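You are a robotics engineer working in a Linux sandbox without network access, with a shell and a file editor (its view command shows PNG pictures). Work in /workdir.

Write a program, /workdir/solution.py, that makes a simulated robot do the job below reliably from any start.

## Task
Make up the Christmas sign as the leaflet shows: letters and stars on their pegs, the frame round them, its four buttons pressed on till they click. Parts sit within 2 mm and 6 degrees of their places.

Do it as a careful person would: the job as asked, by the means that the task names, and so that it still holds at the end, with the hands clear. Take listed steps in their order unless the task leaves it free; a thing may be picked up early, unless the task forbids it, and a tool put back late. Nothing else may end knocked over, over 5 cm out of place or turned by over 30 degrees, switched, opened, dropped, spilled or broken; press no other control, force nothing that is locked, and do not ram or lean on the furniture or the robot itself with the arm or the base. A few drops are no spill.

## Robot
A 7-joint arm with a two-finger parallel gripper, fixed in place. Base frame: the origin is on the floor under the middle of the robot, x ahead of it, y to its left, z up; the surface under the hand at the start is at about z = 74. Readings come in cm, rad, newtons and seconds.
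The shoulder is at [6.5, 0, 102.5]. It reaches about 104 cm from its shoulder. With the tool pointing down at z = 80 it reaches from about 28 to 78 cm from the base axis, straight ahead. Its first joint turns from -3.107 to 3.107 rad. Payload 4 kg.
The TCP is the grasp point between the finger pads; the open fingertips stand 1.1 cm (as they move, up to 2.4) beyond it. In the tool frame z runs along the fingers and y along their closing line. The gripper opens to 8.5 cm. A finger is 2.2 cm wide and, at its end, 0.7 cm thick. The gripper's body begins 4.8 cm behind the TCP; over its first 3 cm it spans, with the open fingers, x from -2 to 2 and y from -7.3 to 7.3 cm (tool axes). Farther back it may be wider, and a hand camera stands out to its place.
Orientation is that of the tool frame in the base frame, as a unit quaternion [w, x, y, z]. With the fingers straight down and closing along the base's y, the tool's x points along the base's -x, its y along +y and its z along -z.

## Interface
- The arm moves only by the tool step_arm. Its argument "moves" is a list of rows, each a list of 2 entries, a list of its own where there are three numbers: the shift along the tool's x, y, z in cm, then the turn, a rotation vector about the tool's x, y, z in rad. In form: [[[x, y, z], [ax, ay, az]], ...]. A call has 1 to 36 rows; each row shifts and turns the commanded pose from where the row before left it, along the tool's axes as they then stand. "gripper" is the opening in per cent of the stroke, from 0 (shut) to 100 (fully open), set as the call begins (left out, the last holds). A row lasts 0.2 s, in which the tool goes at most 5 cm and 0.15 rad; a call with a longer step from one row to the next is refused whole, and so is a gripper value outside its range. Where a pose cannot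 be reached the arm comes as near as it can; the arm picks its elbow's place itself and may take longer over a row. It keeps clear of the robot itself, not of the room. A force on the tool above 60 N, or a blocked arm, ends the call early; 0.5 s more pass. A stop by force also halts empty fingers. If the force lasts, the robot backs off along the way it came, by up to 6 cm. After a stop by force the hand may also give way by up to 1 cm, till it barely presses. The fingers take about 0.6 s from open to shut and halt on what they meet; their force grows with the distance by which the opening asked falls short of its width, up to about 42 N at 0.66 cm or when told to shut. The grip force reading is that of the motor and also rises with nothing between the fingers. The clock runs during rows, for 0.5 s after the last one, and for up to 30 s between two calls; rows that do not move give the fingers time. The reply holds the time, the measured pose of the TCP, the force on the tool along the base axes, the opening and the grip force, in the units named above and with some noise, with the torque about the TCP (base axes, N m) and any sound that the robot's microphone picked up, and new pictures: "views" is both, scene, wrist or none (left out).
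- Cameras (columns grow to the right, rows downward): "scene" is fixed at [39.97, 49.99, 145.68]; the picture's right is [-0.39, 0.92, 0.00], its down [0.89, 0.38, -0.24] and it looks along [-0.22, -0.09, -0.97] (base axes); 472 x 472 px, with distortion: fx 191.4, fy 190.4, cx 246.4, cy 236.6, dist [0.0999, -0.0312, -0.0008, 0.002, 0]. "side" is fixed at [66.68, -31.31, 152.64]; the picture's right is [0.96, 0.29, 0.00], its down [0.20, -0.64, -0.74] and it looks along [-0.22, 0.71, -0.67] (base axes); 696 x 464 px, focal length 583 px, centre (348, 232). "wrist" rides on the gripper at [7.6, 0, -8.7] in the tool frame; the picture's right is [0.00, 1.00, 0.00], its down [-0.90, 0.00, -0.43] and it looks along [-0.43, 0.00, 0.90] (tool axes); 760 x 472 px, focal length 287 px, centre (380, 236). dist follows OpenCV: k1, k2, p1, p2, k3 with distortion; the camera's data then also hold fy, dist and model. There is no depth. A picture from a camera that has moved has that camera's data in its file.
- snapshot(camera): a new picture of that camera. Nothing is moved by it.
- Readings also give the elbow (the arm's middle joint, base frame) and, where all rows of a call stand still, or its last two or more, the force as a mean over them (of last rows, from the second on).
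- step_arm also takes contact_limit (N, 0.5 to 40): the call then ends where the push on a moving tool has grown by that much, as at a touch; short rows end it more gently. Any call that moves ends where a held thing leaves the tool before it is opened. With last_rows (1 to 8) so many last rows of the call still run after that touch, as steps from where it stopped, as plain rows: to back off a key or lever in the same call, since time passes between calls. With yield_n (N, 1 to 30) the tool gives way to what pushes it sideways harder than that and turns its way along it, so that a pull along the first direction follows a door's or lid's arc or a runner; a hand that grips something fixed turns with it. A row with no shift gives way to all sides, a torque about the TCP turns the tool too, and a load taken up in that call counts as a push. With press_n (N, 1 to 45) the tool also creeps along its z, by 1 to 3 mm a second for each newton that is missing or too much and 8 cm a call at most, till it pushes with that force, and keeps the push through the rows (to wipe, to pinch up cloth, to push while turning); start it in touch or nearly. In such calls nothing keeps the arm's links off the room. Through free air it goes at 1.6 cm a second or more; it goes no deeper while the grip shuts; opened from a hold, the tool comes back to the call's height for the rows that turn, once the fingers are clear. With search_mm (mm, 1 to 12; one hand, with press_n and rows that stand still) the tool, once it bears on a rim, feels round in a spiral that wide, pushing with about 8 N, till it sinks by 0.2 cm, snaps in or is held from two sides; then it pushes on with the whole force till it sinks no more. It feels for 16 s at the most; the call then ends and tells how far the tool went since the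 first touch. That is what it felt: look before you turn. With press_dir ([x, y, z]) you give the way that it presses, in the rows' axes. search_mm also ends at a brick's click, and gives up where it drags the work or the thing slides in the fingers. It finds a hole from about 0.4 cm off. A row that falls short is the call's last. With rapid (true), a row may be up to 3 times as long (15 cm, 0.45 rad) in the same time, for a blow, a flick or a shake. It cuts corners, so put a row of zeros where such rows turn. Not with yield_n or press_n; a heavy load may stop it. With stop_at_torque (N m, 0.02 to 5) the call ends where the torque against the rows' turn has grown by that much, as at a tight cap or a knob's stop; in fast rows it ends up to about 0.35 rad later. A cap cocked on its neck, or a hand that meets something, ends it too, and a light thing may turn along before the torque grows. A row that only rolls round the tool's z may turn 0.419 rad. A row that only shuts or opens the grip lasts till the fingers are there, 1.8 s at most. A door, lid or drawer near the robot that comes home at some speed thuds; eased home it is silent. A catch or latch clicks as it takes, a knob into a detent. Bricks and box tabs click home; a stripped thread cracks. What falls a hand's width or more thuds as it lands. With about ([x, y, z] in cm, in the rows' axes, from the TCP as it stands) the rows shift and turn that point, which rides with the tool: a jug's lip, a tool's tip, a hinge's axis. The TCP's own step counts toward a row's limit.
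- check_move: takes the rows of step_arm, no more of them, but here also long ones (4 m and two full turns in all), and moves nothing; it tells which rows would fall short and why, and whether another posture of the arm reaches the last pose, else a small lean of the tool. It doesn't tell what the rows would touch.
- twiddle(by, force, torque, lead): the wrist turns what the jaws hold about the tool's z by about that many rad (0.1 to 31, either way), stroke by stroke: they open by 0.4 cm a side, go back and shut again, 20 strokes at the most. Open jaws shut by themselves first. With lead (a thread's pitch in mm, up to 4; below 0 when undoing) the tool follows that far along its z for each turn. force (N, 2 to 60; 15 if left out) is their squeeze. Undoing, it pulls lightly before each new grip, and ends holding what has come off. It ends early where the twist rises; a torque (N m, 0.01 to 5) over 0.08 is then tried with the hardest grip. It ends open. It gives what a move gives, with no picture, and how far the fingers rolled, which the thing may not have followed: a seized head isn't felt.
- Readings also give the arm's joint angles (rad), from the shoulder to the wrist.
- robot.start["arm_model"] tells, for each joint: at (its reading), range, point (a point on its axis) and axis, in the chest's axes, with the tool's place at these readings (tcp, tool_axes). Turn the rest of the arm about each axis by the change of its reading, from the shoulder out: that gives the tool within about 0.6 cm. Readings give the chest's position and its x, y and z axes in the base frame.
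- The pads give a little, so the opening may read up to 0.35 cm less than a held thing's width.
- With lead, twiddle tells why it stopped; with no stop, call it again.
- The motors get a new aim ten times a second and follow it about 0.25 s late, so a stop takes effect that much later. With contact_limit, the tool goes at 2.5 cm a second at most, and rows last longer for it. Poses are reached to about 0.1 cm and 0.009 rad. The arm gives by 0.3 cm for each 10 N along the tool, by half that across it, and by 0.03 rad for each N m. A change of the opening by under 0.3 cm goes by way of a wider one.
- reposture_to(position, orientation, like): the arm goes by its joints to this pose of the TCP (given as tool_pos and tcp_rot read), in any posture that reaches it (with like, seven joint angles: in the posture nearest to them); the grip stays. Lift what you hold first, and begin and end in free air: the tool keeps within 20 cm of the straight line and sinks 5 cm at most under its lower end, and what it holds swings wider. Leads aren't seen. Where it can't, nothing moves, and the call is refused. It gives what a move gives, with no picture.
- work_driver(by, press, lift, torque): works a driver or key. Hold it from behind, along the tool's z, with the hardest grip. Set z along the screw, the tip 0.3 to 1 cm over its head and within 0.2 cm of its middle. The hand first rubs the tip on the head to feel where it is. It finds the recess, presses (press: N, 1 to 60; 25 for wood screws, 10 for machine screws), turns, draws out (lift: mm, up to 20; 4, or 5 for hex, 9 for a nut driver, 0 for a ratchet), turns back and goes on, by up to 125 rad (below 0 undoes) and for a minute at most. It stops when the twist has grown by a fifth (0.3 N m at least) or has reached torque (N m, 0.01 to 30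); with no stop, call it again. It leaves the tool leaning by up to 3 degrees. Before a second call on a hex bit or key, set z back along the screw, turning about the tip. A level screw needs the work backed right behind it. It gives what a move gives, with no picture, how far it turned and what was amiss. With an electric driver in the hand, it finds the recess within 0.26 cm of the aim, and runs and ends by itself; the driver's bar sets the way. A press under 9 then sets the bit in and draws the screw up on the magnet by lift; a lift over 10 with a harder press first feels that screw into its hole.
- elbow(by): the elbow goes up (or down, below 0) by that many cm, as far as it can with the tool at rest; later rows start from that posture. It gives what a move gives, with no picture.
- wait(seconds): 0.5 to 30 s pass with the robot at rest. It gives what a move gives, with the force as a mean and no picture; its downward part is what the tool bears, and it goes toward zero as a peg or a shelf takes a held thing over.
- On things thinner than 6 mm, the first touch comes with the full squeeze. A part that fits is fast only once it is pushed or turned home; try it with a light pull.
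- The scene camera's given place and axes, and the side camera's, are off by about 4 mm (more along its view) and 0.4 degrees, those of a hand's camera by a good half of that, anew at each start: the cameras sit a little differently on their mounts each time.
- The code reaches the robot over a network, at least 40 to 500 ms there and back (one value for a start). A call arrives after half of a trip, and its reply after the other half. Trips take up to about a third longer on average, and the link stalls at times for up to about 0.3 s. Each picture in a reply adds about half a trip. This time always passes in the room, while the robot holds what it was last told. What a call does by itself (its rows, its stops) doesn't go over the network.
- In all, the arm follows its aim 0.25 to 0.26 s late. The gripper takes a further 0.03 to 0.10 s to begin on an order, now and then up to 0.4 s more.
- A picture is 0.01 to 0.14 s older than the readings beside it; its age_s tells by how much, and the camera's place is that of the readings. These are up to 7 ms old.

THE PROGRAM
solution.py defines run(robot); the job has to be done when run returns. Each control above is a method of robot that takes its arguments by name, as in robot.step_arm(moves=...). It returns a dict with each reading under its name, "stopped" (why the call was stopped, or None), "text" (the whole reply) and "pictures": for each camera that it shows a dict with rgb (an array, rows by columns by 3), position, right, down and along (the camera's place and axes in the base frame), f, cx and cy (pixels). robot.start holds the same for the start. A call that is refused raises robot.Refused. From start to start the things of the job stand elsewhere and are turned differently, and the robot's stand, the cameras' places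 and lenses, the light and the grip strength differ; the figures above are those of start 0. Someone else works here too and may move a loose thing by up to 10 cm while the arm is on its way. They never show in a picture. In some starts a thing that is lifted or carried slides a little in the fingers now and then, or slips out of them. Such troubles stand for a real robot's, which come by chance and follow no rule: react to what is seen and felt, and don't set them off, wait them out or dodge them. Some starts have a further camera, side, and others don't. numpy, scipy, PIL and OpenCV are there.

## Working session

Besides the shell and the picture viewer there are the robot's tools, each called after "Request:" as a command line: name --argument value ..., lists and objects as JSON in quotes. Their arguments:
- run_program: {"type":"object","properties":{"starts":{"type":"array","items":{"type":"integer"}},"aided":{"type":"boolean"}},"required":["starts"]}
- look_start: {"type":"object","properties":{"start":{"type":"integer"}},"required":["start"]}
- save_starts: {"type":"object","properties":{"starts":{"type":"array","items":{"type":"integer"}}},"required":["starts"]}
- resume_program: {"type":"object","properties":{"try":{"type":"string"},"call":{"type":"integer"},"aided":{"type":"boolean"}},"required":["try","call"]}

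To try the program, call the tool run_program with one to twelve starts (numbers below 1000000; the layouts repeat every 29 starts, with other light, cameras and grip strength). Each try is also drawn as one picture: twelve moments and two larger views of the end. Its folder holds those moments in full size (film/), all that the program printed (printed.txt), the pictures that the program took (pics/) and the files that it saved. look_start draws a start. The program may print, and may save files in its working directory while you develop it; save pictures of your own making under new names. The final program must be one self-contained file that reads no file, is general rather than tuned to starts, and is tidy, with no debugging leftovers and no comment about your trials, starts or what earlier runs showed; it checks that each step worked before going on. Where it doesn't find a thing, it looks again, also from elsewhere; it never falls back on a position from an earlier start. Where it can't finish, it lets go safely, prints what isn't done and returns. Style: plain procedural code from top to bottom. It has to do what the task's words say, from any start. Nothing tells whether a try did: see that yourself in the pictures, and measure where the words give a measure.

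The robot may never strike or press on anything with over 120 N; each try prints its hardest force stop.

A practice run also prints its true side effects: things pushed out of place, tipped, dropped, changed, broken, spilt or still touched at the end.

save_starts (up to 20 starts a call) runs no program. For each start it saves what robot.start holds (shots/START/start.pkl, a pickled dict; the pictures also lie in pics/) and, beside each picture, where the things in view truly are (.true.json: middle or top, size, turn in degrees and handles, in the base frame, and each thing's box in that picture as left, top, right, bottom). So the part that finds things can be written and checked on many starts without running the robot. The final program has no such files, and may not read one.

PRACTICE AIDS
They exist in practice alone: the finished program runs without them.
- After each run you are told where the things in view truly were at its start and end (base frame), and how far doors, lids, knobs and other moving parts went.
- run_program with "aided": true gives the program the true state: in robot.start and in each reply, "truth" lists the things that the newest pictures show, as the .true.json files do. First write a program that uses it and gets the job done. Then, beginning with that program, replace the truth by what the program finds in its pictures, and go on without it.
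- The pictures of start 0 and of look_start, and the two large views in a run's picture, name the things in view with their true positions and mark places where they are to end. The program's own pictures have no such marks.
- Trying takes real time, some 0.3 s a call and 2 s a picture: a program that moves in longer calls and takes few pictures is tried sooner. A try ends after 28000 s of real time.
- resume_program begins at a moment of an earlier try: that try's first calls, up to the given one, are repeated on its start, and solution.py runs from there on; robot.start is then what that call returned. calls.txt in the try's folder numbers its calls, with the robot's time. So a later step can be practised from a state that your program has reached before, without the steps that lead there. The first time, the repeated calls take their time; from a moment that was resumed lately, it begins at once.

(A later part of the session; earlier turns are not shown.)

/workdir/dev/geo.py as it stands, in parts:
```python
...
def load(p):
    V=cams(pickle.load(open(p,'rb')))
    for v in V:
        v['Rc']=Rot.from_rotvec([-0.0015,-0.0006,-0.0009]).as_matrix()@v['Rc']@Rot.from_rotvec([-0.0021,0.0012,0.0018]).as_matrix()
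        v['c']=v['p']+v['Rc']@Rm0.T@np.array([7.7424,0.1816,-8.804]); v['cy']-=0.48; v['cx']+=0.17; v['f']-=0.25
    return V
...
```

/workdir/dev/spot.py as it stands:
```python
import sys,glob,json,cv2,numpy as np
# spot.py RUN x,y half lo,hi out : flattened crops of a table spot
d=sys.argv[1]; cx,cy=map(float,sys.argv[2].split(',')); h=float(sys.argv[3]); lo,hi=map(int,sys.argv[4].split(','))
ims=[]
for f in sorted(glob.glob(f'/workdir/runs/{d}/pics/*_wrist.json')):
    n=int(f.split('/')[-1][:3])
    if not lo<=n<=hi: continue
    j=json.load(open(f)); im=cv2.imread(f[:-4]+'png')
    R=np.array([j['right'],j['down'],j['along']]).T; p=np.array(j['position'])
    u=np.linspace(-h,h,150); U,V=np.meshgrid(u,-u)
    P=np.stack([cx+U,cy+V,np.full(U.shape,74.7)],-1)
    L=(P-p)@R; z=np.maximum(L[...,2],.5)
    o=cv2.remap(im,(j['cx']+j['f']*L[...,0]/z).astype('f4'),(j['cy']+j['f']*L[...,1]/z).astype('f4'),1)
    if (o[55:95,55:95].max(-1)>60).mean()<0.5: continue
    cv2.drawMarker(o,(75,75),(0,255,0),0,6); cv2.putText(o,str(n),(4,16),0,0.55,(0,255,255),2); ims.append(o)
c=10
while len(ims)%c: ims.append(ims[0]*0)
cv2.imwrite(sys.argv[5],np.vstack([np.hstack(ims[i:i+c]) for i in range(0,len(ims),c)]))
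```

View /tmp/a.png

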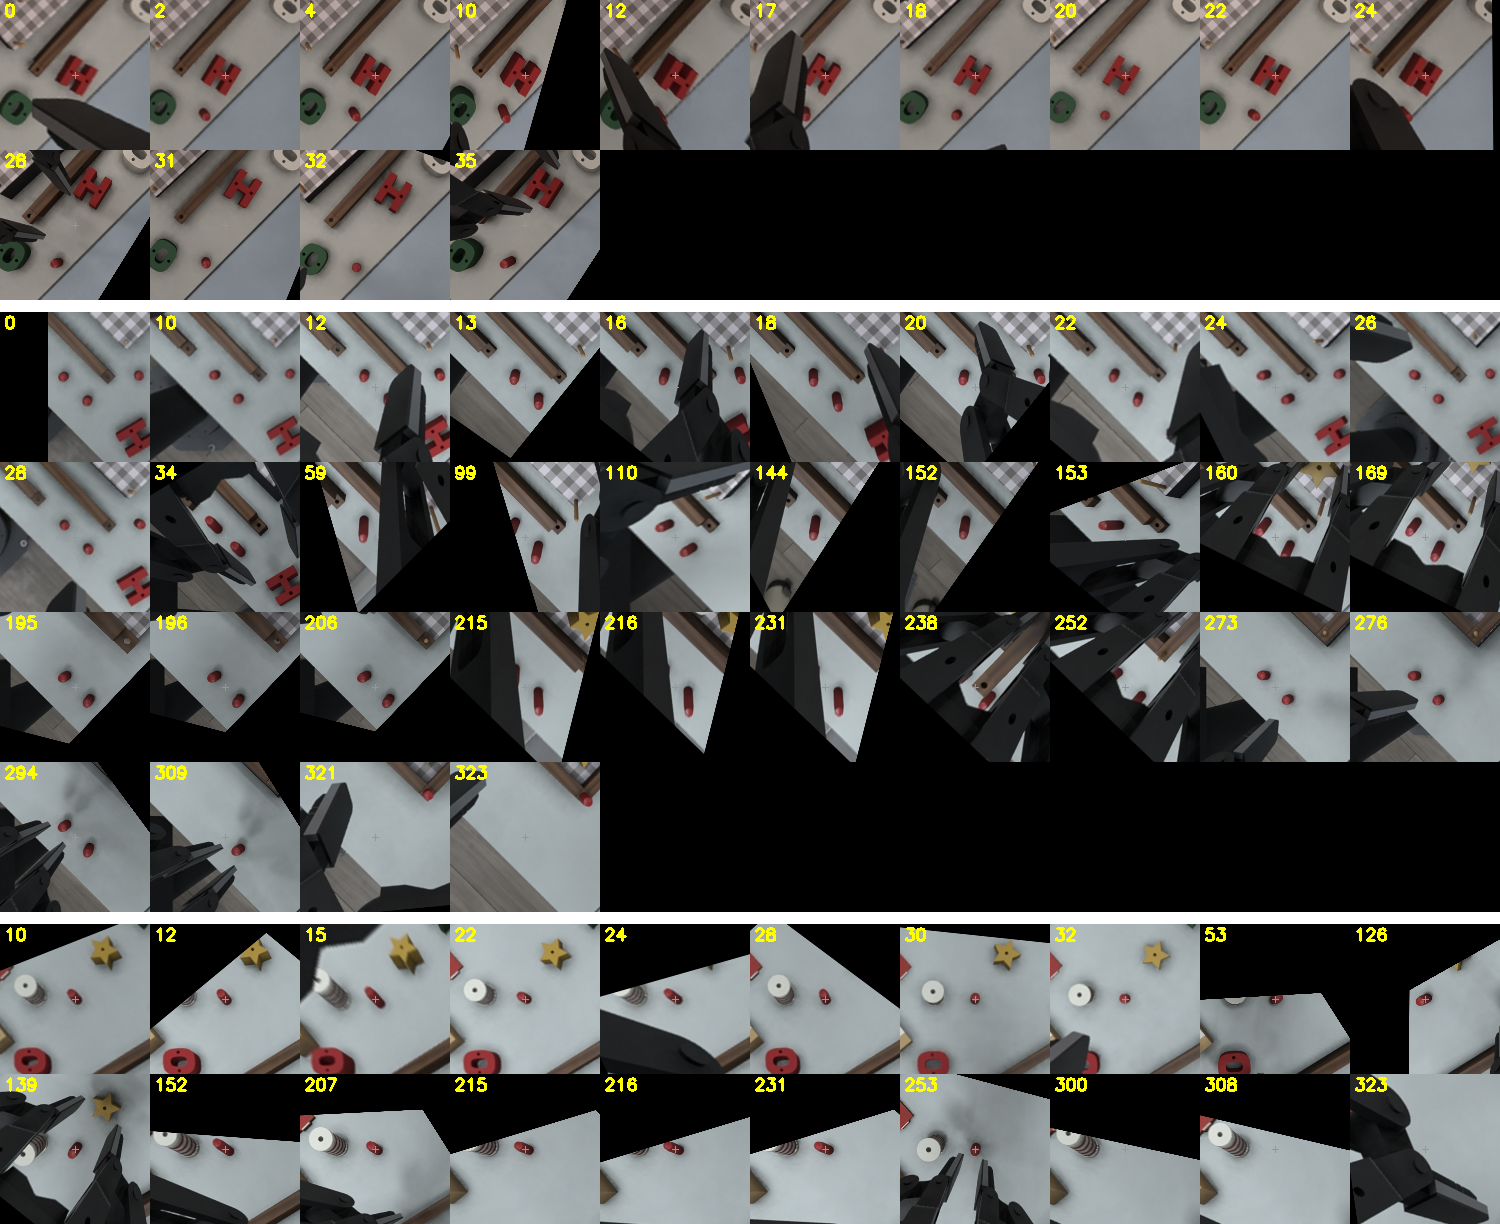

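```bash
cd /workdir; python3 dev/spot.py 026_start128 44.4,20 12 26,330 /tmp/s1.png
python3 - <<'E'
import glob,json
for f in sorted(glob.glob('/workdir/runs/026_start159/pics/*_wrist.json'))[-20:]:
    print(f.split('/')[-1][:3], json.load(open(f))['position'])
E
cp /tmp/s1.png /tmp/a.png
```

```text
209 [71.53, 32.3, 91.01]
210 [71.21, 32.3, 89.69]
222 [71.38, 32.41, 90.11]
223 [47.97, 57.42, 89.0]
230 [55.94, 44.23, 90.25]
235 [56.52, 44.11, 91.63]
236 [51.82, 8.18, 88.14]
243 [63.52, 36.22, 89.16]
251 [63.44, 36.06, 90.47]
252 [54.3, 71.93, 91.28]
259 [46.48, 69.25, 95.79]
260 [49.13, 65.84, 95.82]
261 [51.64, 70.28, 91.88]
266 [40.44, 38.79, 93.32]
272 [40.6, 38.91, 94.54]
274 [62.17, -4.48, 88.84]
280 [62.79, 27.53, 90.44]
286 [62.83, 27.5, 91.66]
287 [56.14, 27.37, 107.1]
289 [48.6, 37.86, 107.11]
```

View /tmp/a.png

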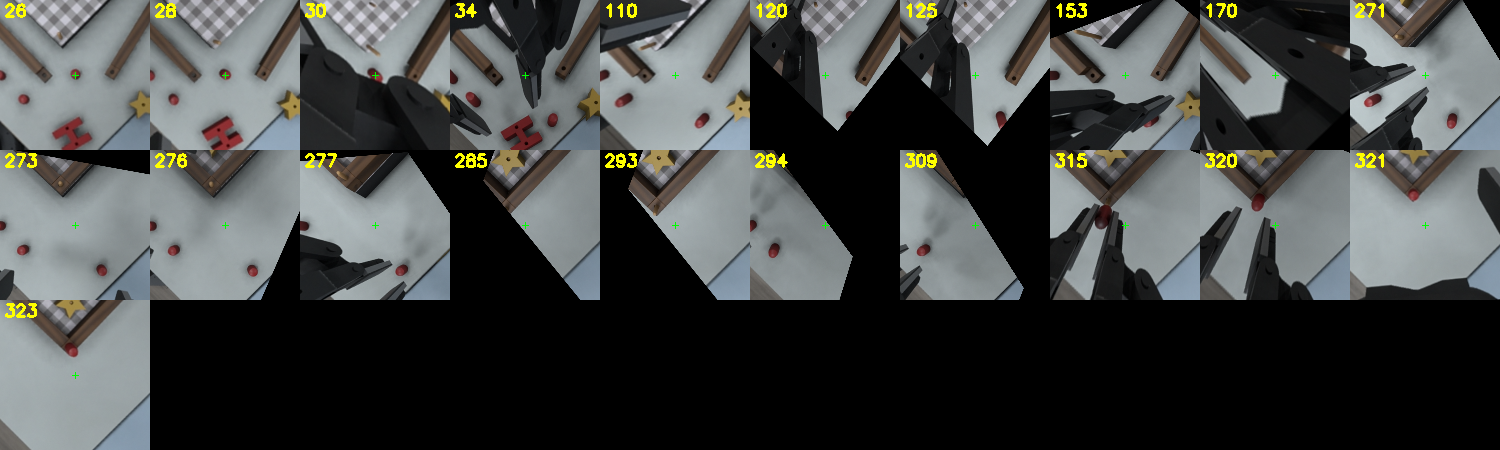

